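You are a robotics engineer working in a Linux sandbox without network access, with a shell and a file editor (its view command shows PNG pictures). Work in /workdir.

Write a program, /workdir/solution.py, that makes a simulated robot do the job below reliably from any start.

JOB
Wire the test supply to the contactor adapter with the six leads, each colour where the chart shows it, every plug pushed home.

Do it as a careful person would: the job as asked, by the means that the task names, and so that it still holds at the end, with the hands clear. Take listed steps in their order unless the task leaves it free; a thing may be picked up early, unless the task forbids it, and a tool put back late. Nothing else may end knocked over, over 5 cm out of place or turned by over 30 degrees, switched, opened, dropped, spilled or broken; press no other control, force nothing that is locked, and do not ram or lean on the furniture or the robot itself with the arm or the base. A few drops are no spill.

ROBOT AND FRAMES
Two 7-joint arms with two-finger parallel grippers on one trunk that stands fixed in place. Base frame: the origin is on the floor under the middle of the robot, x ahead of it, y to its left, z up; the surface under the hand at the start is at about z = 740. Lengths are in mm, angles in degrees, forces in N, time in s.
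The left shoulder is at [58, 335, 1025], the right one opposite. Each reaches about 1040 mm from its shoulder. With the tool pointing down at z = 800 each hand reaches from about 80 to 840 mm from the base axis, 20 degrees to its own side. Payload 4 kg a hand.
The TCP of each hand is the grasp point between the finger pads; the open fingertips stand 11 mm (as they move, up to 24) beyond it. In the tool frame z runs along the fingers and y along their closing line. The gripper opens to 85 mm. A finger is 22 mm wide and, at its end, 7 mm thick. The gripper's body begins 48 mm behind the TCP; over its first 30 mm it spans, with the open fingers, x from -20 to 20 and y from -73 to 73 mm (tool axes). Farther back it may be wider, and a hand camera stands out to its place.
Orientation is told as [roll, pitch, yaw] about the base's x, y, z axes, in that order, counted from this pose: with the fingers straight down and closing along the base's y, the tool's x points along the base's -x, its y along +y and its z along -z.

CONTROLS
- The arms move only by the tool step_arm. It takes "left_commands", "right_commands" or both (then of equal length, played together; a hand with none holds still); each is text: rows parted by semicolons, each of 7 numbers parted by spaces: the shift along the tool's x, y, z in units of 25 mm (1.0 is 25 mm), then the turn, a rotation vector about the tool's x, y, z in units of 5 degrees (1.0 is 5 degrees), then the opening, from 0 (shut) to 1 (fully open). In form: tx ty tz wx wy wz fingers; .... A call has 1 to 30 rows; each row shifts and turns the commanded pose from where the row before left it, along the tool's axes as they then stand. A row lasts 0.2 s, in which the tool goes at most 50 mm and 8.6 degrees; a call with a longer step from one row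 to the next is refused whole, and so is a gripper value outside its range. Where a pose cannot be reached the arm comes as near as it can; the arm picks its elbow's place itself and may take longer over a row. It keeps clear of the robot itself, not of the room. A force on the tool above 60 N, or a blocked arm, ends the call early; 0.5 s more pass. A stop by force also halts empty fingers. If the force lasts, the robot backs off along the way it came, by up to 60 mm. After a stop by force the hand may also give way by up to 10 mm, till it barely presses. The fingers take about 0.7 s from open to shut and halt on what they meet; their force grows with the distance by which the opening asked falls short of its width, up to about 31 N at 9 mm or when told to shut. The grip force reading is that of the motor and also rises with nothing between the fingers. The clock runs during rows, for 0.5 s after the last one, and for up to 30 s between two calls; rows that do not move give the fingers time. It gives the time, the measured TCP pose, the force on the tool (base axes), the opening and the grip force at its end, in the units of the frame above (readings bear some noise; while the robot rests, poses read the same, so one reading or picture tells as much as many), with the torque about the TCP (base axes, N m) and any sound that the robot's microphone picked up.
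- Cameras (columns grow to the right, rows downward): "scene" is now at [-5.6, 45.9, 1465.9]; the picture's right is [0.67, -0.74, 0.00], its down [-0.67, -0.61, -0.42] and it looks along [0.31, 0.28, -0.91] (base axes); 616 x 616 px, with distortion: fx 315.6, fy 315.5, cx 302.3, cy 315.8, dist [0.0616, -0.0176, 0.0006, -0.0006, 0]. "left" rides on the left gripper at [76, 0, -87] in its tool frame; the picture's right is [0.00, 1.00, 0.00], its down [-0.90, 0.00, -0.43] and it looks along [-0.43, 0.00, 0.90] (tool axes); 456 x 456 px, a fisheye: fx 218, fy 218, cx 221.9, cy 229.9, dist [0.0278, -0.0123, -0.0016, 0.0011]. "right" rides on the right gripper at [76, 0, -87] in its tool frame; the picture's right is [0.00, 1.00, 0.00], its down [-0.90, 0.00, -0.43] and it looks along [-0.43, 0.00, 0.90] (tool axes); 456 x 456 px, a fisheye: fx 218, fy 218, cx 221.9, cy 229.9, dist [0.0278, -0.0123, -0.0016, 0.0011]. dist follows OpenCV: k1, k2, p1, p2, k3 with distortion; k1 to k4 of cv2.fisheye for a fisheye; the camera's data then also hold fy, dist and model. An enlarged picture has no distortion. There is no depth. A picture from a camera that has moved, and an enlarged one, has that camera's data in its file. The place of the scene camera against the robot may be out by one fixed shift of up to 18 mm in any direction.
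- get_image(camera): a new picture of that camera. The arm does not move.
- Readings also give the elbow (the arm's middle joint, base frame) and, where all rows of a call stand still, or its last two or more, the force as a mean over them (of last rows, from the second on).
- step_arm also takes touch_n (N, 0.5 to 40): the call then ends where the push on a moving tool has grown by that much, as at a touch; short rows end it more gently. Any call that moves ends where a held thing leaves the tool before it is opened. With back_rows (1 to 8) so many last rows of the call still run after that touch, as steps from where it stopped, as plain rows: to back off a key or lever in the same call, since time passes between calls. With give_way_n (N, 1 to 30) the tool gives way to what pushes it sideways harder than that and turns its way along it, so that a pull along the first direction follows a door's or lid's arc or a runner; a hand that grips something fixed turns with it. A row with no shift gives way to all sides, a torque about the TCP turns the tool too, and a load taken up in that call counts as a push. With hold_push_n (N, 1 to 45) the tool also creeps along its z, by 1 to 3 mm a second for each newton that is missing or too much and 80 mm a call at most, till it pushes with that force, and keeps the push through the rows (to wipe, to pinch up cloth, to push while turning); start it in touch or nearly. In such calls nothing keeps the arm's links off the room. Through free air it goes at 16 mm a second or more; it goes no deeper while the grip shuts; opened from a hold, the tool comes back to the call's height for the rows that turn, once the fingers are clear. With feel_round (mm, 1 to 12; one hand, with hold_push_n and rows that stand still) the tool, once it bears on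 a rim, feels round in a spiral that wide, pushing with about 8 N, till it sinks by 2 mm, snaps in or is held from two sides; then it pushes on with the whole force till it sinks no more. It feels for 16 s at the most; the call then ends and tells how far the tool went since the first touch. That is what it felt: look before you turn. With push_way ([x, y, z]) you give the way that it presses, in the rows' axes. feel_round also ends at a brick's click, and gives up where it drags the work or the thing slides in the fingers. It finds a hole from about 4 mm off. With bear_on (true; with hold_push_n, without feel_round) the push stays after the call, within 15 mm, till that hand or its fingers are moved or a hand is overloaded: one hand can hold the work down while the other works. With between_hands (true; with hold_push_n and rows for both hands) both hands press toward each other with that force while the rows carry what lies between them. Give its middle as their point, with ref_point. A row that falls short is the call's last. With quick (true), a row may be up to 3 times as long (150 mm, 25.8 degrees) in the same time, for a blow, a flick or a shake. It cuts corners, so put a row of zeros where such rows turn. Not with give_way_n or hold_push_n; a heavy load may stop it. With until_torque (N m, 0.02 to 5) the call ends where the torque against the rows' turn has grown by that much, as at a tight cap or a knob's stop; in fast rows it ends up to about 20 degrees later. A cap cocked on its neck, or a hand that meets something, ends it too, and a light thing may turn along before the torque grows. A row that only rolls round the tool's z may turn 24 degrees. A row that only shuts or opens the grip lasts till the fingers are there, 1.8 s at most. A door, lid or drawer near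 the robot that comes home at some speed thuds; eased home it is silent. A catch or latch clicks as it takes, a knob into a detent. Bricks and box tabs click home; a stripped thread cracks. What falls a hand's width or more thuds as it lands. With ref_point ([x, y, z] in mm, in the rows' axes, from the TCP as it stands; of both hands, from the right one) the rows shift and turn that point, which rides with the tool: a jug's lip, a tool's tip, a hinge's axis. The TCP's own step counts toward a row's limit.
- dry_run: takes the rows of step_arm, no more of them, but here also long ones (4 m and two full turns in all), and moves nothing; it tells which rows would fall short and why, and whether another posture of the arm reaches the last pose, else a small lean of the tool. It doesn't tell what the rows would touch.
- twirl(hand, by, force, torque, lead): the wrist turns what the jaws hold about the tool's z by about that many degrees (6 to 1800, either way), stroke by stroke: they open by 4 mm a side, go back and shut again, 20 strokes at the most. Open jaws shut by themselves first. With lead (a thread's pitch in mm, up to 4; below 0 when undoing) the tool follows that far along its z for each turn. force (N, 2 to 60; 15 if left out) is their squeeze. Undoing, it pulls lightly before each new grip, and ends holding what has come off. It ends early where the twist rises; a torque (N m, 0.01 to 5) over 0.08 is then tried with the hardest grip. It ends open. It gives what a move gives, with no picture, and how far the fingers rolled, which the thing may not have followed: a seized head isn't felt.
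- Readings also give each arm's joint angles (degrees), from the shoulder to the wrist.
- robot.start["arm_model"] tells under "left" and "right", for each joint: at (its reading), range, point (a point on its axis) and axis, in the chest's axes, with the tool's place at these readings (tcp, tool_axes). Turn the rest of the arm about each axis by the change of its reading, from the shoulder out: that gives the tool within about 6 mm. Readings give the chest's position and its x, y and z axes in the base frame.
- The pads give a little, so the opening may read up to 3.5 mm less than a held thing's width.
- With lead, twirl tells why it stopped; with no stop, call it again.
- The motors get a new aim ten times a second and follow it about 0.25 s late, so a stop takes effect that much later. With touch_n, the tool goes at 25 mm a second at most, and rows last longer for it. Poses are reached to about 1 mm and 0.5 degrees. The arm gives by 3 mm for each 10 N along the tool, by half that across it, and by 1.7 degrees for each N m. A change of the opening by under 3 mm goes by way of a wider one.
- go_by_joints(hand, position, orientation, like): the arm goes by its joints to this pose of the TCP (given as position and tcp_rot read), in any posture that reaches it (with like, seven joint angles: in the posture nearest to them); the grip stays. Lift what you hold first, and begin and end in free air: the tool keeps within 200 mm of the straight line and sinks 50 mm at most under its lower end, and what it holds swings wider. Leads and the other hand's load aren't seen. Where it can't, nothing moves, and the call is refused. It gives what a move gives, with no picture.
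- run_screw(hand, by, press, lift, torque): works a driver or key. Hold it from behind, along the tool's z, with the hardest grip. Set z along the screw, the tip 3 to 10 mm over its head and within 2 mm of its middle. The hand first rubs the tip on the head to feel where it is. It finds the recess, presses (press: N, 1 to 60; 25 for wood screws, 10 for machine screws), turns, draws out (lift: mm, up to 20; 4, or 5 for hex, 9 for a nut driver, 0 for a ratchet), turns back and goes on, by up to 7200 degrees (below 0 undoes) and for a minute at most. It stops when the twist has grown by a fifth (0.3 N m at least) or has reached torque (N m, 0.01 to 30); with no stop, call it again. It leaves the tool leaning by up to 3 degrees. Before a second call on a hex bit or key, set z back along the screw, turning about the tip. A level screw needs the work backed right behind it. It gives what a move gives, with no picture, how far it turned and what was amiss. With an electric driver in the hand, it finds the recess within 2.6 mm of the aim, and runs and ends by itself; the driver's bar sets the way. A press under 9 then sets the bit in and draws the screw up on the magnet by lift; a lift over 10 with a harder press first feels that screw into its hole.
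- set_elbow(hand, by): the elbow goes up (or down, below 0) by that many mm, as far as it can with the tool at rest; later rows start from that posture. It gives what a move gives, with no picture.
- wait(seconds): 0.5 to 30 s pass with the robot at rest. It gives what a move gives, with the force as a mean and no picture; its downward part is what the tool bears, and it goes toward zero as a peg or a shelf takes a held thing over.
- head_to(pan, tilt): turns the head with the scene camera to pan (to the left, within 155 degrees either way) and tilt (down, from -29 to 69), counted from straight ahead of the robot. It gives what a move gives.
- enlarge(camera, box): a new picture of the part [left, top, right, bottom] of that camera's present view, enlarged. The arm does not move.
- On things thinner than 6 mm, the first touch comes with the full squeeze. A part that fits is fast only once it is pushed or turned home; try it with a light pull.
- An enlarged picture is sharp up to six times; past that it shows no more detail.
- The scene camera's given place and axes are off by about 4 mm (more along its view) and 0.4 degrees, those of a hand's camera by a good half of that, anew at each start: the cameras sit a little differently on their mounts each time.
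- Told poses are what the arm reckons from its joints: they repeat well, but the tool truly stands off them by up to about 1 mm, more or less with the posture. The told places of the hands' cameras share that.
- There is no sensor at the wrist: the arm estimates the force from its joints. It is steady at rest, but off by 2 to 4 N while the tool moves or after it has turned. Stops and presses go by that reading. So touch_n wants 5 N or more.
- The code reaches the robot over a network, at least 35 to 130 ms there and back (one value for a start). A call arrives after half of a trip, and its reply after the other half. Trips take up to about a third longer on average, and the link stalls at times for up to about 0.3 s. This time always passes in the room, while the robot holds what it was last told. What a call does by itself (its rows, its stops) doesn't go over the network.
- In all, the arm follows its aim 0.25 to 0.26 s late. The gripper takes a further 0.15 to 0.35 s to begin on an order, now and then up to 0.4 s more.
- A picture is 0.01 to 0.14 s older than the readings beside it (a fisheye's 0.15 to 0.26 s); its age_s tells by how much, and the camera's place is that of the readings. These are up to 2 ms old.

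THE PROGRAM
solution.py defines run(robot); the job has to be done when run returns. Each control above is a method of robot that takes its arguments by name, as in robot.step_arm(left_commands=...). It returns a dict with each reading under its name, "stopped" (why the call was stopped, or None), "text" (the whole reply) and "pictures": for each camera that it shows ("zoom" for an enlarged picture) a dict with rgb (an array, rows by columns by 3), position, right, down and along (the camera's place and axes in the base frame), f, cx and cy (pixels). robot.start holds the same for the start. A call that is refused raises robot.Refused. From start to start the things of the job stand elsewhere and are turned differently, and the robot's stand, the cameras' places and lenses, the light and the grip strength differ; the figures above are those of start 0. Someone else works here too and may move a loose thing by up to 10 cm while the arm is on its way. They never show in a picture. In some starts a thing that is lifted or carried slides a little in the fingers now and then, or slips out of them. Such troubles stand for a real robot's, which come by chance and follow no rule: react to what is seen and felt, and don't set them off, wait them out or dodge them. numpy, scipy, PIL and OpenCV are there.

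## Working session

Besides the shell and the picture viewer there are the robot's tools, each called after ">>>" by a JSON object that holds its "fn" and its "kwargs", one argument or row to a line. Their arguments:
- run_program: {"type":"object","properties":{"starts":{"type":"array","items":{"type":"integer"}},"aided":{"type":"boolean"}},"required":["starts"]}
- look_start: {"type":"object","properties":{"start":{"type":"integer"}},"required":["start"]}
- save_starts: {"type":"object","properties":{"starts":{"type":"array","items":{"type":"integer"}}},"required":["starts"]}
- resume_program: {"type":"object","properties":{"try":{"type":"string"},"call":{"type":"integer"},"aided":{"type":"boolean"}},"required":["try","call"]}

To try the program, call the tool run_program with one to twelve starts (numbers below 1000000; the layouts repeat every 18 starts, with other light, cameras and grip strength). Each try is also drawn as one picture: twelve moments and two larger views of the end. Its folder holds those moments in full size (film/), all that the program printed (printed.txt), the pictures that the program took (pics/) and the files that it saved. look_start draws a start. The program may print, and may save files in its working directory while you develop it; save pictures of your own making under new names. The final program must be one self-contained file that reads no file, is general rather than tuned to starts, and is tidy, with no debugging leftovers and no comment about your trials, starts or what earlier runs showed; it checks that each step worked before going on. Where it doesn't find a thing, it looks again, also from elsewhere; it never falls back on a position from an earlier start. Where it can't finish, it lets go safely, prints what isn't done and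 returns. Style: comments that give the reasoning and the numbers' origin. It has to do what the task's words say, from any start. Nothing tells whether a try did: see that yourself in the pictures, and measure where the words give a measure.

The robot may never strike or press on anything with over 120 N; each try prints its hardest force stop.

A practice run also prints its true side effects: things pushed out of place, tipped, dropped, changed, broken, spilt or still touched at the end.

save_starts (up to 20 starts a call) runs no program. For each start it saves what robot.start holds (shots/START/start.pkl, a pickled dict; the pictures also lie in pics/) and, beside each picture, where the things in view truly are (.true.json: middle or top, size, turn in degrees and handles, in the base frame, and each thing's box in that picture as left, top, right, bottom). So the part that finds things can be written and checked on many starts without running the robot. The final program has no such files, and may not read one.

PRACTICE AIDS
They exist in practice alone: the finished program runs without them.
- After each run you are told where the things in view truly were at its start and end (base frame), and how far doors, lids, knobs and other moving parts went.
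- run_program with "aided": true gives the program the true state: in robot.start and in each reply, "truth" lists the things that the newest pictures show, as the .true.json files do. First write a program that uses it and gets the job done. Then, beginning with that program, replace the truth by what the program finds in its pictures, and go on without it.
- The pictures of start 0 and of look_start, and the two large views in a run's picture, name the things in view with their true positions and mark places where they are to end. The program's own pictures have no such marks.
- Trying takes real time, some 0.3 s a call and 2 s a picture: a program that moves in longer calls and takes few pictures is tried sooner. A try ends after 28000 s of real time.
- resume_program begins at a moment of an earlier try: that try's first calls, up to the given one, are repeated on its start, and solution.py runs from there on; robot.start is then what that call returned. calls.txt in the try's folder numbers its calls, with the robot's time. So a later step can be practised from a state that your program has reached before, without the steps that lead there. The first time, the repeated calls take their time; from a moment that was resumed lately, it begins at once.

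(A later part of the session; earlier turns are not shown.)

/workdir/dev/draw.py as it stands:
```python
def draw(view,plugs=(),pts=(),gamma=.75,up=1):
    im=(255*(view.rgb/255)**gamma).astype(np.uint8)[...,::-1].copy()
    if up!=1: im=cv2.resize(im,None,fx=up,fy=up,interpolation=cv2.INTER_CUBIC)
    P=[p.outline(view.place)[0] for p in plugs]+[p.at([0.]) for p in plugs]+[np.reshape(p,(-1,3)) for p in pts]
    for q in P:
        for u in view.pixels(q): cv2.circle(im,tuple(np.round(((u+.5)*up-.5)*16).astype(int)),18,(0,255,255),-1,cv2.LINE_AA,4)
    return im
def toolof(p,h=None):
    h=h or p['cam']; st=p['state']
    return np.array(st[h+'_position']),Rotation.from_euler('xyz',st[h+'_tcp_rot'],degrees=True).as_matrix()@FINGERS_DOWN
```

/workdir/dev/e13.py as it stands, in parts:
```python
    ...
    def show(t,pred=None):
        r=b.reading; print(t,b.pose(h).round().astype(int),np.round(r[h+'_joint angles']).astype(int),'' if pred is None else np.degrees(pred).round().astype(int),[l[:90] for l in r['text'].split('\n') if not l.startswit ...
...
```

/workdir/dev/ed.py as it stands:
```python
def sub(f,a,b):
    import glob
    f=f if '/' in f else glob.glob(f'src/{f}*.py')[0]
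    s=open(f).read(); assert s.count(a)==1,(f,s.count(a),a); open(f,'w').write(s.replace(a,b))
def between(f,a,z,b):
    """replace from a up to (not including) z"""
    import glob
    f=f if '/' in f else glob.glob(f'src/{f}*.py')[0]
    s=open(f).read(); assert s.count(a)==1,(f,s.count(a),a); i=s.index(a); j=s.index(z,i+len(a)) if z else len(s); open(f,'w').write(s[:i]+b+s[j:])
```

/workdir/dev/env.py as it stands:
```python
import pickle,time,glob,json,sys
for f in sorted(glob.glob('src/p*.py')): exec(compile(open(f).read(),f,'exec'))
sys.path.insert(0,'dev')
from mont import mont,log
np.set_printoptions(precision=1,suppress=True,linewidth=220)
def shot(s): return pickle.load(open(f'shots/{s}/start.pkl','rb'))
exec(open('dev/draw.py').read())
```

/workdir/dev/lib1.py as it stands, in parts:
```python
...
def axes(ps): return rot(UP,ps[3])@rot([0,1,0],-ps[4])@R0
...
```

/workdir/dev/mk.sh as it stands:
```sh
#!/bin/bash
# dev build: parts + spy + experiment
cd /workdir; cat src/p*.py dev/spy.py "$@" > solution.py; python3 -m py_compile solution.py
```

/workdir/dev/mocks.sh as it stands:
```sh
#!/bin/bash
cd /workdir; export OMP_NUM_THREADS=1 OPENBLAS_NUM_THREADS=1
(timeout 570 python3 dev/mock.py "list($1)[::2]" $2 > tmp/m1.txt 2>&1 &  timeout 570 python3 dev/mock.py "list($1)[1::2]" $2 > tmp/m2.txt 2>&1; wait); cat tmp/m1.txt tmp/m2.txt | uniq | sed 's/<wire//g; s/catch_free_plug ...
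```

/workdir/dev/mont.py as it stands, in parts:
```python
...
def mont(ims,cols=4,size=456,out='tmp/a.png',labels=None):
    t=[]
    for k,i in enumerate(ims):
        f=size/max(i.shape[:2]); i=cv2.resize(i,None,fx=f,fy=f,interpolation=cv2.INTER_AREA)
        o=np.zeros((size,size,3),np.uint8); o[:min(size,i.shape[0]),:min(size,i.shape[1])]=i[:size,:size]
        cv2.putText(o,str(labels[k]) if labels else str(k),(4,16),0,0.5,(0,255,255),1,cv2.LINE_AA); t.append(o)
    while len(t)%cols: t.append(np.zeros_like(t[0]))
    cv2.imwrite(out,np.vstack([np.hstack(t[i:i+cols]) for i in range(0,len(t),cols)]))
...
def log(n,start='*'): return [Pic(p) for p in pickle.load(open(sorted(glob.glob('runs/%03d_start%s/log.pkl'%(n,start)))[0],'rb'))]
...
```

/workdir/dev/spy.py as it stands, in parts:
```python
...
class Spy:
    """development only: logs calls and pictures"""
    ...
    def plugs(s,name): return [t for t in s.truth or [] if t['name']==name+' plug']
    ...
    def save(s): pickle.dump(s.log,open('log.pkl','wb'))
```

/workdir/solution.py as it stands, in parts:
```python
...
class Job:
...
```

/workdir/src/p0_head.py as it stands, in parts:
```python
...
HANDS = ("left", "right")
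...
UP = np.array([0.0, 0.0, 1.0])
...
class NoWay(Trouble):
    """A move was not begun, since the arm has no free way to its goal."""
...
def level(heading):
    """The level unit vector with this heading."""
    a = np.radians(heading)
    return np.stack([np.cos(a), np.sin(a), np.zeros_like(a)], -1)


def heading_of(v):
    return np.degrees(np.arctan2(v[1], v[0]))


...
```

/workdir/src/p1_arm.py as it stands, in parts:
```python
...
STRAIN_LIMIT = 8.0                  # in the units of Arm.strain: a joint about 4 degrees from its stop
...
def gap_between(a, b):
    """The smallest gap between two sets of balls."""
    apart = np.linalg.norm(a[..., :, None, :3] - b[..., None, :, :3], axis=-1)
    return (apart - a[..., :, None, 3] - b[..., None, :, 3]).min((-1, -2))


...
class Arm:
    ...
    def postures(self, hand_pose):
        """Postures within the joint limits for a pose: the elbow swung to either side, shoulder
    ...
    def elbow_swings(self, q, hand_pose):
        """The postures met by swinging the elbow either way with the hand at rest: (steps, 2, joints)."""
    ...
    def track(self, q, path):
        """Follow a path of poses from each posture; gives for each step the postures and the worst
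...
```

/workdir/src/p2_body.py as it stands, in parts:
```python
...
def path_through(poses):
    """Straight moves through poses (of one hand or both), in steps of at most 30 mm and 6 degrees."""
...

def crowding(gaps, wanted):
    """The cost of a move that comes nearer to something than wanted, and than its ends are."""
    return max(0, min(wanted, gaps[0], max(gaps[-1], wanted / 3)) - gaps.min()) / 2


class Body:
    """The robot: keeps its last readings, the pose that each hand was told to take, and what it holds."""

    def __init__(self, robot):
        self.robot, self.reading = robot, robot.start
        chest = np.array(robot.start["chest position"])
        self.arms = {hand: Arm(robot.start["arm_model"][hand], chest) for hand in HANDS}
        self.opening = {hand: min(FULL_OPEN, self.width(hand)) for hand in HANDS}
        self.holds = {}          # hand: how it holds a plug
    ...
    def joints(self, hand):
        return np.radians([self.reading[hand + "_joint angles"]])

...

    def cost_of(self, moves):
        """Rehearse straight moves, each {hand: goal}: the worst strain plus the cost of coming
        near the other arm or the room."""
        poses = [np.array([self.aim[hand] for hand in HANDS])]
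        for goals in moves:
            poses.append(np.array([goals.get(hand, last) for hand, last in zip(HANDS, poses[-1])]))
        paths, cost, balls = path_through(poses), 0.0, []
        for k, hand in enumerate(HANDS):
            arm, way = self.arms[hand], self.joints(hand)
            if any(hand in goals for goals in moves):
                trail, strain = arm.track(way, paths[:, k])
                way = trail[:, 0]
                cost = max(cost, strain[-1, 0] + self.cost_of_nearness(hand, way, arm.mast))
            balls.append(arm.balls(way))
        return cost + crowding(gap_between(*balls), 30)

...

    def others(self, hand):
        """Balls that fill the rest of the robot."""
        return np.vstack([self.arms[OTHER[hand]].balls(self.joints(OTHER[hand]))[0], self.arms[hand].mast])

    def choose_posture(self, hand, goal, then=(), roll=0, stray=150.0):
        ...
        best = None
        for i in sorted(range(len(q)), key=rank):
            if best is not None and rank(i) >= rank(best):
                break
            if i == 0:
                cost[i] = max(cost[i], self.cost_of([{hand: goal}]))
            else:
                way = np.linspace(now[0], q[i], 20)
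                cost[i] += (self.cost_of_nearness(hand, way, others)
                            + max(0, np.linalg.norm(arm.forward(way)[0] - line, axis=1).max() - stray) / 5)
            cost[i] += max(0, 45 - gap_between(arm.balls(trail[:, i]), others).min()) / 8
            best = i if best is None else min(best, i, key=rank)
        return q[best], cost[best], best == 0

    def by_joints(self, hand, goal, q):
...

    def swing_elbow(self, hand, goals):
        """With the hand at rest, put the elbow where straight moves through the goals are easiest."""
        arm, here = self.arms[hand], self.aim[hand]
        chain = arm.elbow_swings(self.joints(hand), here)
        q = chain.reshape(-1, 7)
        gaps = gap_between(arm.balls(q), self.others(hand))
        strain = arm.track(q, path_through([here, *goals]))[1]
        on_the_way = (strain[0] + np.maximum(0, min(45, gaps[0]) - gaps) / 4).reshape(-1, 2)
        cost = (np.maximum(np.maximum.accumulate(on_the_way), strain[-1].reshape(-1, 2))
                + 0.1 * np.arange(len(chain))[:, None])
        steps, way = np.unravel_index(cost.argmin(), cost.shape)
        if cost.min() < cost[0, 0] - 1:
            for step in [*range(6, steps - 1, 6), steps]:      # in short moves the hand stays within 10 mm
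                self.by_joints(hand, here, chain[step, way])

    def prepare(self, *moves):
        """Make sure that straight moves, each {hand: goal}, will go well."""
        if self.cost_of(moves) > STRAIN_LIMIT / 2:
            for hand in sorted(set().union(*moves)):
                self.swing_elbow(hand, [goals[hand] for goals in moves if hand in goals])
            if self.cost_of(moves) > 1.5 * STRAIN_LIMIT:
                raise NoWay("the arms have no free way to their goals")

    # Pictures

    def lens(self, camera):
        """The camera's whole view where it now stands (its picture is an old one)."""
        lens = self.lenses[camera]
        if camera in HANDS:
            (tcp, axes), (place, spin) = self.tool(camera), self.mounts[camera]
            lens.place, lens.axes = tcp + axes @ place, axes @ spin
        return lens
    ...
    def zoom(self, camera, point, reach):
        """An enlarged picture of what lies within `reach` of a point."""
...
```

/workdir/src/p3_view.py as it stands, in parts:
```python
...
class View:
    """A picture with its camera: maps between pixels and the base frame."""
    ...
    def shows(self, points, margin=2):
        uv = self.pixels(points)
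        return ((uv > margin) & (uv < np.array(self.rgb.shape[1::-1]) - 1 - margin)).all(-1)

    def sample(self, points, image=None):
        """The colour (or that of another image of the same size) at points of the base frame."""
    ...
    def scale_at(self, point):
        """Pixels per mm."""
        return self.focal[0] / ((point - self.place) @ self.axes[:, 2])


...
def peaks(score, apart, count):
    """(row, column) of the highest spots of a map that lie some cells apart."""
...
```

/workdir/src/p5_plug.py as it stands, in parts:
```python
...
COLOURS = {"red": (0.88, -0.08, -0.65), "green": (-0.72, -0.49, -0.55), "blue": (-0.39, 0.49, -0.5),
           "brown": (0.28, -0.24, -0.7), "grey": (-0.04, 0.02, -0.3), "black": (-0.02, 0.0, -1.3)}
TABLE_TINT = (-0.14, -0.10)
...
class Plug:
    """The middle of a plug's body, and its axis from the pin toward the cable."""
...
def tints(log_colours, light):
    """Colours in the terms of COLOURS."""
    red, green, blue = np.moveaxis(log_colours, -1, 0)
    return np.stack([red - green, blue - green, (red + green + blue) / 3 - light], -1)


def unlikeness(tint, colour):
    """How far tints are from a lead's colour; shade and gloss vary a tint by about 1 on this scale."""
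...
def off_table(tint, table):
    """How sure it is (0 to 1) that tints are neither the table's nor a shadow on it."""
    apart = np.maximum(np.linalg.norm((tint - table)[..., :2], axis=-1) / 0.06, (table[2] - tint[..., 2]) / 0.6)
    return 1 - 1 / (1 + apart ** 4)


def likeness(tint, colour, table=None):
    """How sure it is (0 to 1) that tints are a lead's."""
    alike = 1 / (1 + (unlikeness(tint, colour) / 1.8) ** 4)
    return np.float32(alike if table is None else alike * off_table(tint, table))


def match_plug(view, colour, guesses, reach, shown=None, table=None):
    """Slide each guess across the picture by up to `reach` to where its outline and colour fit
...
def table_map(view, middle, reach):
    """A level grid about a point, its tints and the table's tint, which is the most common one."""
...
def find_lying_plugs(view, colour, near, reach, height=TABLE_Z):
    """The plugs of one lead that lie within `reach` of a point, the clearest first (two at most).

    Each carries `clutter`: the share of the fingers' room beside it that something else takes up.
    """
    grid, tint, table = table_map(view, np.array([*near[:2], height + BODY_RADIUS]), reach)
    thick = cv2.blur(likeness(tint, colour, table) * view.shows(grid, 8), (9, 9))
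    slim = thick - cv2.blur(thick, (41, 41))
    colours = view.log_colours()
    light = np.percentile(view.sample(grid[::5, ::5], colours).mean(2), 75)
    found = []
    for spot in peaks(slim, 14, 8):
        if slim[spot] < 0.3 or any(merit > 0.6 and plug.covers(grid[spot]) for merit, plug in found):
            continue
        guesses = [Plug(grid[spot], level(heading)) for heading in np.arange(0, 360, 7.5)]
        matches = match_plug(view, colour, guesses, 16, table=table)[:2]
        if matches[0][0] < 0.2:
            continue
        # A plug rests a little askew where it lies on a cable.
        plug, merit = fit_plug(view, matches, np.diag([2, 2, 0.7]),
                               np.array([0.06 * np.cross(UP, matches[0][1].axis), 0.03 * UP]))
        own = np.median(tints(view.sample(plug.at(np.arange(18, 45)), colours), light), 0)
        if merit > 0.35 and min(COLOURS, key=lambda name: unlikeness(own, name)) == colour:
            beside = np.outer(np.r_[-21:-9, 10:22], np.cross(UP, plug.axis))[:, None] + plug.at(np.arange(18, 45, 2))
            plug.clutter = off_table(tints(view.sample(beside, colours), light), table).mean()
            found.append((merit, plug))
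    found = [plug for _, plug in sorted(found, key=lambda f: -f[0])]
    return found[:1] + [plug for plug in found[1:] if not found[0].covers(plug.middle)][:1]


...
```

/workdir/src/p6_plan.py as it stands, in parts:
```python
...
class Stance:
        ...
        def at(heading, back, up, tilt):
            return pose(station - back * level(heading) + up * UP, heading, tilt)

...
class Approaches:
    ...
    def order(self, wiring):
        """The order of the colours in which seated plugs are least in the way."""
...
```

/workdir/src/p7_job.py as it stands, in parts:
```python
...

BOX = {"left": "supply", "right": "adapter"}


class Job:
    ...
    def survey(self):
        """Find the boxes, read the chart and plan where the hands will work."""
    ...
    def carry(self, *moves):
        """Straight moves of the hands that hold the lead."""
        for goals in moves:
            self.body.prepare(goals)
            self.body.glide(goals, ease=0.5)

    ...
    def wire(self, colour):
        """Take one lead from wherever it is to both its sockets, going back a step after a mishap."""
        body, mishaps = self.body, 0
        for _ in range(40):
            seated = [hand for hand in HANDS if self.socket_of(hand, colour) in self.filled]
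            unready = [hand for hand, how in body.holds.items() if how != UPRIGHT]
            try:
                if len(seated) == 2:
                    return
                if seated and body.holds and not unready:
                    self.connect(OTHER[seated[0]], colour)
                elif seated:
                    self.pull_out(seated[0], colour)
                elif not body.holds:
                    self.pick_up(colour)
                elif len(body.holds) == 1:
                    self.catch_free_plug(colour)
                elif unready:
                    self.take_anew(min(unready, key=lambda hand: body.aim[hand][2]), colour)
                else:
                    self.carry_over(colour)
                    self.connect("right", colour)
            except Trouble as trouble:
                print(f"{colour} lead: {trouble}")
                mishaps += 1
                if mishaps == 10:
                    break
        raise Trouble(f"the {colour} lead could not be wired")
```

```bash
cd /workdir && python3 - <<'EOF'
exec(open('dev/ed.py').read())
between('p2','def crowding','class Body','''def crowding(gaps):
    """The cost of coming nearer to the robot's other parts than at first; 8 mm of gap is the limit."""
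    cost = 12 * np.maximum(0, 1 - gaps / 45) ** 2
    return cost.max(0) - cost[0]


''')
between('p2','    def cost_of(','    def others','''    def cost_of(self, moves, **postures):
        """Rehearse straight moves, each {hand: goal}: the worst strain plus the cost of coming near
        anything.  It starts from the present postures, or from each of those given for one hand."""
        poses = [np.array([self.aim[hand] for hand in HANDS])]
        for goals in moves:
            poses.append(np.array([goals.get(hand, last) for hand, last in zip(HANDS, poses[-1])]))
        paths, cost, balls = path_through(poses), 0.0, {}
        for k, (hand, arm) in enumerate(self.arms.items()):
            q = postures.get(hand, self.joints(hand))
            balls[hand] = arm.balls(q)
            if any(hand in goals for goals in moves):
                trail, strain = arm.track(q, paths[:, k])
                balls[hand] = arm.balls(trail.reshape(-1, 7)).reshape(*trail.shape[:2], -1, 4)
                cost = cost + strain[-1] + self.cost_of_nearness(balls[hand], arm.mast)
        return np.squeeze(cost + crowding(gap_between(*balls.values())))

    def cost_of_nearness(self, balls, others):
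        room = self.room_gap(balls[..., 6:, :])               # the first six are the shoulder's fixed post
        wanted = np.minimum(room[[0, -1]].min(0), 20)         # a move may begin or end close to the work
        return crowding(gap_between(balls, others)) + np.maximum(0, wanted - room.min(0)) / 2

''')
sub('p2','self.cost_of_nearness(hand, way, others)','self.cost_of_nearness(arm.balls(way), others)')
sub('p2','cost[i] += max(0, 45 - gap_between(arm.balls(trail[:, i]), others).min()) / 8','cost[i] += crowding(gap_between(arm.balls(trail[:, i]), others))')
between('p2','    def swing_elbow','    # Pictures','''    def swing_elbow(self, hand, moves):
        """With the hand at rest, put the elbow where straight moves are easiest, above all the first."""
        arm, here = self.arms[hand], self.aim[hand]
        chain = arm.elbow_swings(self.joints(hand), here)
        q = chain.reshape(-1, 7)
        gaps = gap_between(arm.balls(q), self.others(hand))
        on_the_way = (arm.strain(q) + np.maximum(0, min(45, gaps[0]) - gaps) / 4).reshape(-1, 2)
        after = (self.cost_of(moves[:1], **{hand: q}) + np.minimum(self.cost_of(moves, **{hand: q}), 60)) / 2
        cost = np.maximum.accumulate(on_the_way) / 2 + after.reshape(-1, 2) + 0.1 * np.arange(len(chain))[:, None]
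        steps, way = np.unravel_index(cost.argmin(), cost.shape)
        if cost.min() < cost[0, 0] - 1:
            for step in [*range(5, steps - 1, 5), steps]:      # in short moves the hand stays within 10 mm
                self.by_joints(hand, here, chain[step, way])

    def prepare(self, *moves):
        """Make ready for straight moves, each {hand: goal}."""
        if self.cost_of(moves) > STRAIN_LIMIT / 2:
            for hand in moves[0]:
                self.swing_elbow(hand, moves)
            if self.cost_of(moves[:1]) > 2 * STRAIN_LIMIT:
                raise NoWay("the arms have no free way to their goals")

''')
sub('p2','''        after = (self.cost_of(moves[:1], **{hand: q}) + np.minimum(self.cost_of(moves, **{hand: q}), 60)) / 2
''','''        whole = self.cost_of(moves, **{hand: q})
        after = (self.cost_of(moves[:1], **{hand: q}) + np.minimum(whole - whole.min(), 2 * STRAIN_LIMIT)) / 2
''')
sub('p7','''        for goals in moves:
            self.body.prepare(goals)''','''        for done, goals in enumerate(moves):
            self.body.prepare(*moves[done:])''')
sub('p1','''    apart = np.linalg.norm(a[..., :, None, :3] - b[..., None, :, :3], axis=-1)
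''','''    apart = np.sqrt(sum((a[..., :, None, k] - b[..., None, :, k]) ** 2 for k in range(3)))
''')
EOF
time dev/mocks.sh "range(18)"
```

```text
0 15s cpu, sim 514, joints 25, pics 95 blac brow grey red gree blue [-110.  -50.] [(-60, -60), (30, 45)] [-1, 1]
     {-span: (-314.5, carry<take_anew:brown)}
2 11s cpu, sim 472, joints 16, pics 95 blac grey red brow gree blue [-110.    0.] [(-30, -30), (20, 20)] [-1, 1]
4 11s cpu, sim 481, joints 14, pics 93 blac grey brow red gree blue [-110.    0.] [(-30, -30), (20, 20)] [-1, 1]
6 13s cpu, sim 487, joints 17, pics 95 blac grey red brow gree blue [-110.    0.] [(-30, -30), (20, 20)] [-1, 1]
     {-strain: (-5.4, pick_up:black), mast: (24.5, pick_up:black), -span: (-318.7, carry<take_anew:red)}
8 11s cpu, sim 488, joints 14, pics 94 blac grey brow red gree blue [-110.    0.] [(-30, -30), (20, 20)] [-1, 1]
10 12s cpu, sim 476, joints 13, pics 93 blac grey brow red gree blue [-110.    0.] [(-30, -30), (20, 20)] [-1, 1]
12 11s cpu, sim 481, joints 17, pics 93 blac grey brow red gree blue [-110.    0.] [(-20, -20), (30, 30)] [-1, 1]
14 14s cpu, sim 526, joints 33, pics 95 blac grey brow red gree blue [-110.   -0.] [(-20, -20), (20, 20)] [1, 1]
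     {-span: (-317.4, carry<take_anew:grey)}
16 14s cpu, sim 537, joints 34, pics 95 blac grey brow red gree blue [-110.   -0.] [(-30, -30), (20, 20)] [1, 1]
     {-span: (-319.8, carry<take_anew:black)}
1 11s cpu, sim 483, joints 18, pics 94 blac grey brow red gree blue [-110.  -50.] [(-20, -20), (30, 30)] [-1, 1]
     {arms: (24.6, rest<connect:black), room: (-9.0, withdraw<rest<connect:grey)}
3 12s cpu, sim 492, joints 22, pics 95 blac grey red brow gree blue [-110.  -50.] [(-70, -70), (20, 20)] [-1, 1]
     {-strain: (-7.9, withdraw<rest<connect:grey)}
5 11s cpu, sim 484, joints 19, pics 95 blac grey brow red gree blue [-110.    0.] [(-30, -30), (20, 20)] [-1, 1]
7 12s cpu, sim 471, joints 16, pics 93 blac grey red brow gree blue [-110.    0.] [(-30, -30), (20, 20)] [-1, 1]
     {-span: (-313.6, carry<take_anew:black)}
9 12s cpu, sim 487, joints 16, pics 95 blac grey brow red gree blue [-110.    0.] [(-30, -30), (20, 20)] [-1, 1]
     {arms: (23.9, travel<cfp:red), -strain: (-6.4, pick_up:black), mast: (20.2, pick_up:black), -span: (-313.6, carry<take_anew:black)}
11 13s cpu, sim 521, joints 26, pics 95 blac grey brow gree blue red [-110.   -0.] [(-20, -20), (20, 20)] [1, 1]
     {-span: (-313.6, carry<take_anew:green)}
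13 13s cpu, sim 521, joints 25, pics 95 blac grey brow gree blue red [-110.   -0.] [(-20, -20), (20, 20)] [1, 1]
     {-span: (-313.6, carry<take_anew:green)}
15 12s cpu, sim 479, joints 17, pics 93 blac grey red brow gree blue [-110.    0.] [(-30, -30), (20, 20)] [-1, 1]
     {mast: (28.5, pick_up:black), -span: (-313.6, carry<take_anew:black)}
17 11s cpu, sim 489, joints 16, pics 93 blac grey red brow gree blue [-110.    0.] [(-20, -20), (30, 30)] [-1, 1]
real	1m51.908s
user	3m34.347s
sys	0m2.745s
```

```bash
cd /workdir && cat > src/p8_run.py <<'EOF'


def run(robot):
    job = Job(robot)
    try:
        job.survey()
        for colour in job.approaches.order(job.wiring):
            job.wire(colour)
    except Trouble as trouble:
        print(f"Not done: {trouble}")
EOF
cat > dev/full.py <<'EOF'
_run=run
def run(robot):
    global print
    import builtins,traceback
    spy=Spy(robot,False); globals()['SPY']=spy
    def say(*a,**k):
        if 'file' in k: return builtins.print(*a,**k)
        builtins.print(f'#{spy.n}',*a); builtins.print('>>>',*a,file=spy.f,flush=True)
    print=say
    def logged(name,show):
        f=globals()[name]
        def g(*a,**k):
            r=f(*a,**k)
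            with np.printoptions(precision=2,suppress=True): spy.say('      '+name+' '+show(r,*a),False)
            return r
        globals()[name]=g
    def tru(c,p):
        T=[np.array(t['centre']) for t in spy.plugs(c)]
        return f' off {min((p.at(29)-t for t in T),key=np.linalg.norm).round(1)}' if T else ''
    logged('find_hanging_plug',lambda r,v,c,e,reach:f'{c} {r[0].middle.round(1)} ax {r[0].axis} merit {r[1]:.2f} vs expected {(r[0].middle-e).round(1)}'+tru(c,r[0]))
    logged('find_held_plug',lambda r,v,c,e:f'{c} {r[0].middle.round(1)} ax {r[0].axis} merit {r[1]:.2f} vs expected {(r[0].middle-e.middle).round(1)}'+tru(c,r[0]))
    logged('find_lying_plugs',lambda r,v,c,*a:c+' '+'; '.join(f'{p.middle.round(1)} hd {heading_of(p.axis):.0f} cl {p.clutter:.2f}'+tru(c,p) for p in r))
    logged('fit_panel',lambda r,v,p,reach:f'{r[0].middle.round(1)} hd {r[0].heading:.1f} rings {r[1]:.1f} moved {(r[0].middle-p.middle).round(1)}')
    _wire=Job.wire
    def wire(s,c):
        spy.say(f'===== {c}',False); _wire(s,c); spy.save()
    Job.wire=wire
    try: MAIN(spy)
    except Exception: print(traceback.format_exc()[-1500:])
    finally: spy.save()
def MAIN(robot):
    _run(robot)
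EOF
cat > dev/e14.py <<'EOF'
def MAIN(robot):
    job=Job(robot); job.survey(); order=job.approaches.order(job.wiring); print(job.wiring,order)
    try:
        for c in order[:2]: job.wire(c)
    finally: job.body.zoom('scene',job.bench.middle,200)
EOF
python3 - <<'EOF'
exec(open('dev/ed.py').read())
sub('p7','if mishaps == 10:','if mishaps == MISHAPS:')
sub('p7','''BOX = {"left": "supply", "right": "adapter"}
''','''BOX = {"left": "supply", "right": "adapter"}
MISHAPS = 10         # so many steps may fail with one lead before it is given up
''')
EOF
echo "MISHAPS=3" > dev/few.py; dev/mk.sh dev/full.py dev/few.py dev/e14.py
```

```text
(no output)
```

>>> {"fn": "run_program", "kwargs": {
  "starts": [2],
  "aided": true
}}

```text
start 2: the program ran to its end; ended at 48 s after 20 calls; force stops 0; side effects: none; picture: runs/017_start2/film.png
truly, at the start (base frame, mm): red lead middle [703.0, 245.0, 743.0]; red plug middle [779.0, 166.0, 746.0], turned -148.0 degrees; red plug middle [742.0, 143.0, 746.0], turned -148.0 degrees; grey lead middle [564.0, 126.0, 743.0]; grey plug middle [671.0, 103.0, 746.0], turned -114.0 degrees; grey plug middle [654.0, 63.0, 746.0], turned -114.0 degrees; green lead middle [545.0, 51.0, 743.0]; green plug middle [639.0, -6.0, 746.0], turned -133.0 degrees; green plug middle [609.0, -38.0, 746.0], turned -133.0 degrees; brown lead middle [462.0, 2.0, 743.0]; brown plug middle [554.0, -58.0, 746.0], turned -134.0 degrees; brown plug middle [523.0, -89.0, 746.0], turned -134.0 degrees; blue lead middle [400.0, -52.0, 743.0]; blue plug middle [486.0, -120.0, 746.0], turned -139.0 degrees; blue plug middle [453.0, -148.0, 746.0], turned -139.0 degrees; black lead middle [388.0, -142.0, 743.0]
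truly, at the end (base frame, mm): red lead middle [703.0, 245.0, 743.0]; red plug middle [779.0, 166.0, 746.0], turned -148.0 degrees; red plug middle [742.0, 143.0, 746.0], turned -148.0 degrees; grey lead middle [564.0, 126.0, 743.0]; grey plug middle [671.0, 103.0, 746.0], turned -114.0 degrees; grey plug middle [654.0, 63.0, 746.0], turned -114.0 degrees; green lead middle [545.0, 51.0, 743.0]; green plug middle [639.0, -6.0, 746.0], turned -133.0 degrees; green plug middle [609.0, -38.0, 746.0], turned -133.0 degrees; brown lead middle [462.0, 2.0, 743.0]; brown plug middle [554.0, -58.0, 746.0], turned -134.0 degrees; brown plug middle [523.0, -89.0, 746.0], turned -134.0 degrees; blue lead middle [400.0, -52.0, 743.0]; blue plug middle [486.0, -120.0, 746.0], turned -139.0 degrees; blue plug middle [453.0, -148.0, 746.0], turned -139.0 degrees; black lead middle [388.0, -142.0, 743.0]
#4 {'left': ['brown', 'black', 'grey', 'blue', 'green', 'red'], 'right': ['brown', 'grey', 'black', 'green', 'blue', 'red']} ('black', 'grey', 'brown', 'red', 'green', 'blue')
#9 black lead: the black plug is not where it was seen
#14 black lead: the black plug is not where it was seen
#19 black lead: the black plug is not where it was seen
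#20 Traceback (most recent call last):
  File "solution.py", line 1729, in run
    try: MAIN(spy)
         ~~~~^^^^^
  File "solution.py", line 1738, in MAIN
    for c in order[:2]: job.wire(c)
                        ~~~~~~~~^^^
  File "solution.py", line 1727, in wire
    spy.say(f'===== {c}',False); _wire(s,c); spy.save()
                                 ~~~~~^^^^^
  File "solution.py", line 1659, in wire
    raise Trouble(f"the {colour} lead could not be wired")
<run_path>.Trouble: the black lead could not be wired
```

```bash
cd /workdir && head -22 runs/017_start2/trace.txt | cut -c1-250; python3 dev/mont.py 17 "[0,2,3,4]" 4 420
```

```text
#1 [11|8.9] go_by by_joints<reach | r [315.4,-629.3,1183.9] [0,131] F[2.3,3.8,2.1] w85.2 q[-27,12,31,69,-6,101,7]
#2 [20|15.7] step_ reach<rest | l [420.1,330.3,1183.9] [0,179] F[0.0,-0.3,-0.6] w85.2 q[-8,7,-10,74,1,99,0]
#3 [22|15.7] enlar survey<MAIN pic0
#4 [25|15.7] enlar survey<MAIN pic1
>>> {'left': ['brown', 'black', 'grey', 'blue', 'green', 'red'], 'right': ['brown', 'grey', 'black', 'green', 'blue', 'red']} ('black', 'grey', 'brown', 'red', 'green', 'blue')
===== black
#5 [32|21.2] step_ reach<rest | r [336.7,-566.9,1184.4] [0,140] F[-1.0,0.0,0.0] w85.2 q[-19,7,26,74,-3,99,4]
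#6 [34|21.2] enlar find_lead<pick_up pic2
      find_lying_plugs black 
#7 [37|21.2] enlar find_lead<pick_up pic3
      find_lying_plugs black [ 416.5 -248.5  743.8] hd 112 cl 0.05; [ 457.5 -231.5  744.1] hd 112 cl 0.06
#8 [42|27.0] step_ reach<travel | r [415.9,-248.0,893.1] [0,112] F[1.1,1.4,1.6] w23.2 q[17,19,5,115,-2,46,-79]
#9 [44|27.0] enlar pick_up<wire pic4
      find_lying_plugs black 
>>> black lead: the black plug is not where it was seen
#10 [46|29.1] step_ withdraw<rest | r [416.5,-248.6,963.3] [0,112] F[-0.4,2.6,-0.4] w23.2 q[17,13,5,108,-2,59,-79]
#11 [49|32.1] step_ reach<rest | r [336.9,-567.5,1184.2] [0,140] F[1.8,4.0,0.7] w23.2 q[-18,8,28,74,-4,100,5]
#12 [51|32.1] enlar find_lead<pick_up pic5
      find_lying_plugs black [ 457.8 -231.6  743.7] hd 112 cl 0.05; [ 416.3 -248.3  744.2] hd 112 cl 0.04
#13 [55|36.7] step_ reach<travel | r [416.6,-247.8,893.1] [0,112] F[-0.4,0.7,0.2] w23.2 q[18,20,6,115,-3,46,-78]
#14 [57|36.7] enlar pick_up<wire pic6
      find_lying_plugs black 
```

View /workdir/tmp/a.png

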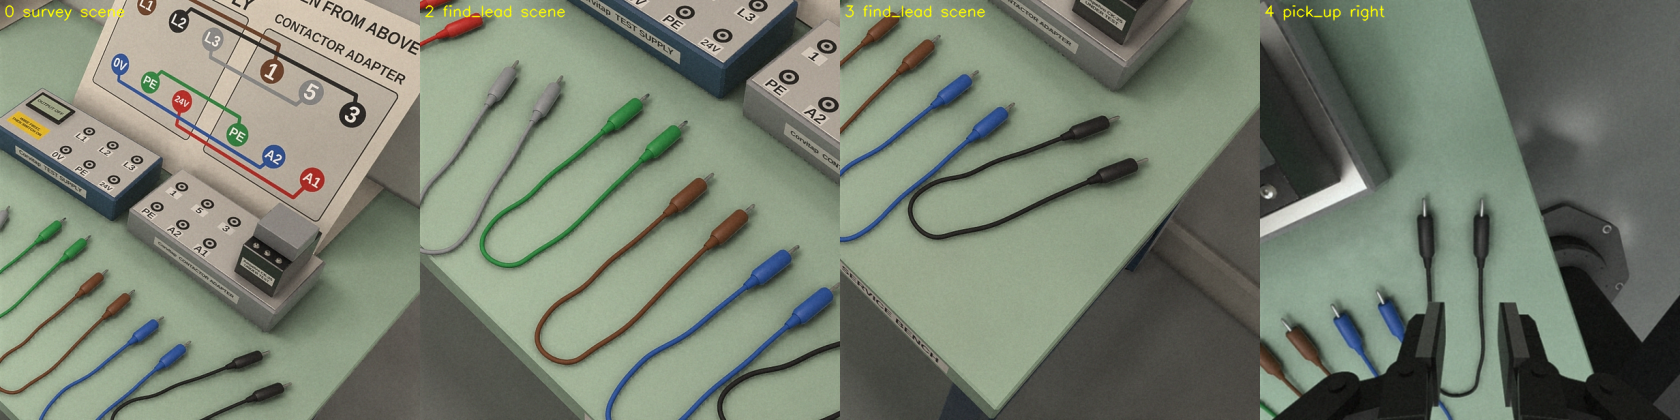

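```bash
cd /workdir && cat > dev/a11.py <<'EOF'
exec(open('dev/env.py').read())
np.set_printoptions(precision=2)
L=log(17); v=View(L[4]); near=np.array([416.5,-248.5,746.5]); colour='black'
grid,tint,table=table_map(v,near,140); print(table,v.rgb.shape,v.scale_at(near))
thick=cv2.blur(likeness(tint,colour,table)*v.shows(grid,8),(9,9)); slim=thick-cv2.blur(thick,(41,41))
for spot in peaks(slim,14,8):
    g=[Plug(grid[spot],level(h)) for h in np.arange(0,360,7.5)]; m=match_plug(v,colour,g,16,table=table)[:2]
    print(grid[spot],slim[spot],tint[spot],m[0][0])
mont([v.sample(grid).astype(np.uint8)[...,::-1].copy(),cv2.cvtColor((thick*255).astype(np.uint8),8)],2,400)
EOF
python3 dev/a11.py
```

```text
[-0.13 -0.11 -0.01] (456, 456, 3) 1.4055410183307726
[ 408.5 -257.5  746.5] 0.75613475 [ 0.   -0.01 -0.91] 0.56441784
[ 449.5 -241.5  746.5] 0.73213637 [ 0.   -0.02 -0.89] 0.5325573
[ 400.5 -236.5  746.5] 0.6729164 [-0.   -0.02 -0.73] 0.63121825
[ 441.5 -222.5  746.5] 0.65513635 [ 0.01 -0.02 -0.73] 0.59392846
[ 357.5 -194.5  746.5] 0.49907464 [-0.02 -0.06 -0.76] 0.25968304
[ 333.5 -186.5  746.5] 0.44284847 [-0.06 -0.06 -1.43] 0.32849547
[ 556.5 -217.5  746.5] 0.44204643 [ 0.01 -0.01 -0.79] 0.30409685
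[ 427.5 -134.5  746.5] 0.43335384 [-0.01 -0.07 -1.44] 0.30681852
```

View /workdir/tmp/a.png

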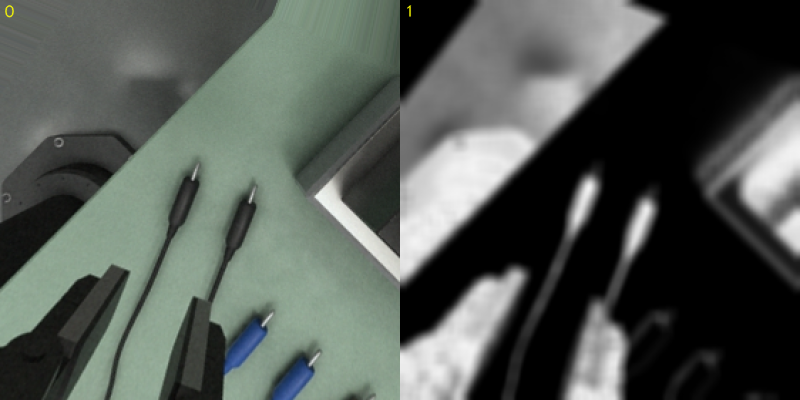

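```bash
cd /workdir && python3 - <<'EOF'
exec(open('dev/ed.py').read())
sub('p5','''        own = np.median(tints(view.sample(plug.at(np.arange(18, 45)), colours), light), 0)
        if merit > 0.35 and min(COLOURS, key=lambda name: unlikeness(own, name)) == colour:
            beside = np.outer(np.r_[-21:-9, 10:22], np.cross(UP, plug.axis))[:, None] + plug.at(np.arange(18, 45, 2))
            plug.clutter = off_table(tints(view.sample(beside, colours), light), table).mean()
''','''        strips = np.outer(np.arange(-21, 22), np.cross(UP, plug.axis))[:, None] + plug.at(np.arange(18, 45, 2))
        strips = tints(view.sample(strips, colours), light)
        own = np.median(strips[17:-17], (0, 1))
        if merit > 0.35 and min(COLOURS, key=lambda name: unlikeness(own, name)) == colour:
            plug.clutter = off_table(np.vstack([strips[:12], strips[-12:]]), table).mean()
''')
sub('p5','"grey": (-0.04, 0.02, -0.3), "black": (-0.02, 0.0, -1.3)','"grey": (-0.02, 0.02, -0.2), "black": (-0.01, 0.0, -1.1)')
EOF
cat > dev/a11.py <<'EOF'
src=open('src/p5_plug.py').read().replace("        if merit > 0.35 and","        OWN.append((round(float(merit),2),own.astype(float).round(2).tolist(),plug.middle.round().tolist()))\n        if merit > 0.35 and")
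exec(open('dev/env.py').read()); exec(src)
def test(p):
    global OWN
    v=View(p); near=v.place+v.axes[:,2]*(746-v.place[2])/v.axes[2,2]
    for c in COLOURS:
        OWN=[]; r=find_lying_plugs(v,c,near,200 if p['cam']=='scene' else 140); print('  ',c,len(r),[o[:2] for o in OWN if o[0]>.25])
for i in (2,3,4): print(i); test(log(17)[i])
for s in (0,13,17):
    L=log(12,s); print(s,[p['tag'] for p in L]); test(L[2])
EOF
python3 dev/a11.py
```

```text
2
   red 1 [(0.74, [1.12, -0.11, -0.71])]
   green 2 [(0.65, [-0.79, -0.6, -0.71]), (0.66, [-0.8, -0.6, -0.71])]
   blue 2 [(0.67, [-0.4, 0.5, -0.6]), (0.69, [-0.4, 0.5, -0.59])]
   brown 2 [(0.58, [0.4, -0.33, -0.8]), (0.65, [0.4, -0.33, -0.8]), (0.61, [0.4, -0.33, -0.8])]
   grey 2 [(0.49, [0.01, -0.02, -0.18]), (0.46, [0.01, -0.02, -0.18]), (0.48, [0.01, -0.02, -0.18]), (0.49, [0.01, -0.02, -0.17])]
   black 0 [(0.37, [0.01, -0.02, -0.18]), (0.37, [0.01, -0.02, -0.17]), (0.38, [0.01, -0.02, -0.17]), (0.37, [0.01, -0.02, -0.18]), (0.38, [0.01, -0.02, -0.17])]
3
   red 0 []
   green 0 []
   blue 2 [(0.67, [-0.41, 0.5, -0.54]), (0.66, [-0.4, 0.5, -0.54])]
   brown 2 [(0.56, [0.4, -0.33, -0.73]), (0.63, [0.4, -0.33, -0.72]), (0.63, [0.39, -0.33, -0.73])]
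   grey 0 []
   black 0 []
4
   red 0 []
   green 0 []
   blue 2 [(0.57, [-0.35, 0.48, -0.48]), (0.57, [-0.34, 0.47, -0.47]), (0.6, [-0.36, 0.48, -0.51]), (0.62, [-0.35, 0.49, -0.49]), (0.64, [-0.36, 0.48, -0.5])]
   brown 1 [(0.62, [0.28, -0.24, -0.77]), (0.4, [-0.02, -0.03, -0.96]), (0.42, [-0.01, -0.03, -0.96])]
   grey 0 [(0.5, [-0.02, -0.03, -0.96]), (0.54, [-0.01, -0.03, -0.96]), (0.43, [-0.01, -0.03, -0.99])]
   black 2 [(0.5, [-0.01, -0.03, -0.99]), (0.51, [-0.02, -0.03, -0.96]), (0.72, [-0.01, -0.03, -0.96]), (0.68, [-0.02, -0.03, -0.95]), (0.38, [-0.05, -0.06, -1.04])]
0 ['run', 'run', 'run', 'run', 'run', 'run']
   red 0 []
   green 2 [(0.42, [-0.81, -0.53, -0.55]), (0.49, [-0.81, -0.53, -0.57]), (0.43, [-0.81, -0.53, -0.55]), (0.5, [-0.81, -0.53, -0.57])]
   blue 0 []
   brown 0 []
   grey 0 []
   black 0 []
13 ['run', 'run', 'run', 'run', 'run', 'run']
   red 0 []
   green 0 []
   blue 0 []
   brown 0 []
   grey 0 []
   black 0 []
17 ['run', 'run', 'run', 'run', 'run', 'run']
   red 0 []
   green 1 [(0.45, [-0.79, -0.59, -0.71]), (0.46, [-0.79, -0.59, -0.71])]
   blue 0 []
   brown 0 []
   grey 0 [(0.26, [0.05, -0.06, 0.03])]
   black 0 []
```

```bash
cd /workdir && sed -i 's|near=v.place+v.axes\[:,2\]\*(746-v.place\[2\])/v.axes\[2,2\]|ray=v.axes@[*((len(v.rgb)/2-v.centre)/v.focal),1]; near=v.place+ray*(746-v.place[2])/ray[2]|; s|print(.  .,c,len(r),\[o\[:2\] for o in OWN if o\[0\]>.25\])|print("  ",c,len(r),[o[0] for o in OWN],max(OWN)[1] if OWN else "")|; s|for i in (2,3,4)|for i in (3,)|; s|test(L\[2\])|[test(p) for p in L[2:5]]|' dev/a11.py && python3 dev/a11.py | grep -v " 0 \[\]"
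```

```text
3
   blue 2 [0.67, 0.66, 0.1, 0.15, 0.18, 0.18] [-0.41, 0.5, -0.52]
   brown 2 [0.56, 0.63, 0.64, 0.19, 0.12, 0.19, 0.17] [0.4, -0.34, -0.7]
   grey 0 [0.1, 0.13, 0.16, 0.35, 0.36] [0.04, -0.05, -1.13]
   black 2 [0.64, 0.61, 0.12, 0.13] [0.04, -0.05, -1.13]
0 ['run', 'run', 'run', 'run', 'run', 'run']
   red 0 [0.33, 0.29, 0.29, 0.28] [1.03, -0.05, -0.83]
   green 0 [0.19, 0.19, 0.23, 0.2, 0.18, 0.27, 0.18, 0.21] [-0.48, -0.35, -0.58]
   blue 1 [0.3, 0.24, 0.37, 0.35, 0.19, 0.23, 0.23] [-0.22, 0.38, -0.51]
   brown 0 [0.17, 0.19, 0.21, 0.17, 0.19, 0.25, 0.2, 0.2] [0.09, -0.06, -0.21]
   grey 0 [0.21, 0.23, 0.24, 0.22, 0.32, 0.18, 0.3] [0.02, -0.02, -0.19]
   black 0 [0.3, 0.26, 0.31, 0.24, 0.29, 0.3, 0.17, 0.23] [0.03, -0.03, -0.12]
   red 2 [0.74, 0.72, 0.14, 0.14] [1.1, -0.06, -0.69]
   green 1 [0.62, 0.16, 0.2, 0.2, 0.17, 0.2] [-0.82, -0.53, -0.69]
   blue 0 [0.18, 0.24, 0.24, 0.1, 0.18, 0.28] [-0.28, 0.19, -0.78]
   grey 2 [0.42, 0.48, 0.29, 0.08, 0.47, 0.14, 0.43, 0.28] [-0.02, 0.04, -0.16]
   black 0 [0.14, 0.11, 0.34, 0.11, 0.1, 0.09, 0.37, 0.32] [-0.03, 0.04, -0.16]
   red 0 [0.36, 0.4] [0.35, -0.26, -0.76]
   green 2 [0.64, 0.62, 0.15, 0.21] [-0.82, -0.53, -0.63]
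   blue 1 [0.66, 0.13, 0.17, 0.14, 0.12] [-0.43, 0.56, -0.57]
   brown 2 [0.62, 0.62, 0.14, 0.17] [0.35, -0.26, -0.76]
   grey 2 [0.48, 0.16, 0.48, 0.25, 0.42, 0.19] [-0.03, 0.04, -0.1]
   black 0 [0.26, 0.14, 0.31, 0.09, 0.36, 0.23] [-0.03, 0.04, -0.1]
13 ['run', 'run', 'run', 'run', 'run', 'run']
   red 0 [0.33, 0.22] [1.03, -0.12, -0.84]
   green 0 [0.28, 0.31, 0.21, 0.25, 0.27, 0.28, 0.22, 0.28] [-0.27, -0.28, -0.35]
   blue 0 [0.32, 0.26] [-0.2, 0.34, -0.52]
   brown 0 [0.32, 0.17, 0.2, 0.25, 0.31, 0.18, 0.24, 0.24] [0.11, -0.12, -0.28]
   grey 0 [0.19, 0.21, 0.19, 0.19, 0.32, 0.31] [0.04, -0.08, -0.16]
   black 0 [0.23, 0.36, 0.36, 0.33, 0.28, 0.28, 0.34, 0.24] [0.04, -0.08, -0.22]
   red 2 [0.68, 0.7, 0.12, 0.13] [1.15, -0.12, -0.72]
   blue 0 [0.25, 0.15] [-0.27, 0.13, -0.82]
   grey 2 [0.41, 0.42, 0.43, 0.4, 0.25, 0.25] [-0.01, -0.02, -0.16]
   green 2 [0.7, 0.69, 0.15, 0.14] [-0.83, -0.6, -0.66]
   blue 2 [0.71, 0.73, 0.21, 0.15, 0.15] [-0.44, 0.52, -0.58]
   brown 2 [0.71, 0.69] [0.39, -0.34, -0.77]
   grey 1 [0.39, 0.42, 0.16, 0.19, 0.27, 0.16, 0.11] [-0.01, -0.02, -0.16]
   black 0 [0.18, 0.17, 0.19] [-0.01, -0.08, -1.09]
17 ['run', 'run', 'run', 'run', 'run', 'run']
   red 0 [0.31, 0.33, 0.33, 0.31, 0.34, 0.34, 0.34, 0.32] [1.17, -0.11, -0.84]
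   green 1 [0.37, 0.33, 0.28, 0.21, 0.25, 0.24, 0.22, 0.37] [-0.73, -0.57, -0.77]
   blue 0 [0.17, 0.26, 0.19, 0.29, 0.29, 0.17, 0.18] [-0.06, 0.16, -0.3]
   brown 0 [0.25, 0.31, 0.3, 0.2, 0.2, 0.21, 0.21, 0.26] [0.4, -0.33, -0.89]
   grey 0 [0.23, 0.18, 0.18, 0.21, 0.3, 0.33] [0.05, -0.08, -0.01]
   black 0 [0.29, 0.31, 0.31, 0.3, 0.25, 0.24, 0.3] [0.05, -0.07, -0.2]
   red 2 [0.7, 0.73, 0.07, 0.19, 0.15, 0.17] [1.15, -0.11, -0.73]
   green 0 [0.08, 0.14, 0.14, 0.16, 0.15] [-0.11, -0.15, -0.23]
   blue 0 [0.26] [-0.26, 0.15, -0.84]
   grey 2 [0.5, 0.54, 0.53, 0.56, 0.3, 0.22, 0.23, 0.18] [0.0, -0.01, -0.22]
   black 0 [0.07, 0.13, 0.41, 0.43, 0.12, 0.1] [0.0, -0.01, -0.23]
   red 1 [0.13, 0.73, 0.24, 0.73] [1.15, -0.11, -0.7]
   green 2 [0.6, 0.61, 0.13, 0.18, 0.16] [-0.81, -0.59, -0.7]
   blue 2 [0.38, 0.71, 0.37, 0.13, 0.15, 0.4, 0.13] [-0.42, 0.52, -0.56]
   brown 2 [0.58, 0.58, 0.67, 0.66, 0.3, 0.27, 0.25] [0.39, -0.33, -0.78]
   grey 2 [0.5, 0.53, 0.54, 0.24, 0.25, 0.53] [0.0, -0.01, -0.18]
   black 0 [0.23, 0.4, 0.23, 0.42, 0.43] [0.0, -0.01, -0.19]
```

```bash
cd /workdir && dev/mk.sh dev/full.py dev/few.py dev/e14.py
```

```text
(no output)
```

>>> {"fn": "run_program", "kwargs": {
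  "starts": [2],
  "aided": true
}}

```text
start 2: the program ran to its end; ended at 150 s after 87 calls; force stops 0; side effects: none; picture: runs/018_start2/film.png
truly, at the start (base frame, mm): red lead middle [703.0, 245.0, 743.0]; red plug middle [779.0, 166.0, 746.0], turned -148.0 degrees; red plug middle [742.0, 143.0, 746.0], turned -148.0 degrees; grey lead middle [564.0, 126.0, 743.0]; grey plug middle [671.0, 103.0, 746.0], turned -114.0 degrees; grey plug middle [654.0, 63.0, 746.0], turned -114.0 degrees; green lead middle [545.0, 51.0, 743.0]; green plug middle [639.0, -6.0, 746.0], turned -133.0 degrees; green plug middle [609.0, -38.0, 746.0], turned -133.0 degrees; brown lead middle [462.0, 2.0, 743.0]; brown plug middle [554.0, -58.0, 746.0], turned -134.0 degrees; brown plug middle [523.0, -89.0, 746.0], turned -134.0 degrees; blue lead middle [400.0, -52.0, 743.0]; blue plug middle [486.0, -120.0, 746.0], turned -139.0 degrees; blue plug middle [453.0, -148.0, 746.0], turned -139.0 degrees; black lead middle [388.0, -142.0, 743.0]
truly, at the end (base frame, mm): red lead middle [703.0, 245.0, 743.0]; red plug middle [779.0, 166.0, 746.0], turned -148.0 degrees; red plug middle [742.0, 143.0, 746.0], turned -148.0 degrees; grey lead middle [564.0, 126.0, 743.0]; grey plug middle [671.0, 103.0, 746.0], turned -114.0 degrees; grey plug middle [654.0, 63.0, 746.0], turned -114.0 degrees; green lead middle [545.0, 51.0, 743.0]; green plug middle [639.0, -6.0, 746.0], turned -133.0 degrees; green plug middle [609.0, -38.0, 746.0], turned -133.0 degrees; brown lead middle [462.0, 2.0, 743.0]; brown plug middle [554.0, -58.0, 746.0], turned -134.0 degrees; brown plug middle [523.0, -89.0, 746.0], turned -134.0 degrees; blue lead middle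 [400.0, -52.0, 743.0]; blue plug middle [486.0, -120.0, 746.0], turned -139.0 degrees; blue plug middle [453.0, -148.0, 746.0], turned -139.0 degrees; black lead middle [716.0, -194.0, 873.0]
#4 {'left': ['brown', 'black', 'grey', 'blue', 'green', 'red'], 'right': ['brown', 'grey', 'black', 'green', 'blue', 'red']} ('black', 'grey', 'brown', 'red', 'green', 'blue')
#74 grey lead: the grey plug is not where it was seen
#81 grey lead: the grey plug is not where it was seen
#86 grey lead: the grey plug is not where it was seen
#87 Traceback (most recent call last):
  File "solution.py", line 1730, in run
    try: MAIN(spy)
         ~~~~^^^^^
  File "solution.py", line 1739, in MAIN
    for c in order[:2]: job.wire(c)
                        ~~~~~~~~^^^
  File "solution.py", line 1728, in wire
    spy.say(f'===== {c}',False); _wire(s,c); spy.save()
                                 ~~~~~^^^^^
  File "solution.py", line 1660, in wire
    raise Trouble(f"the {colour} lead could not be wired")
<run_path>.Trouble: the grey lead could not be wired
```

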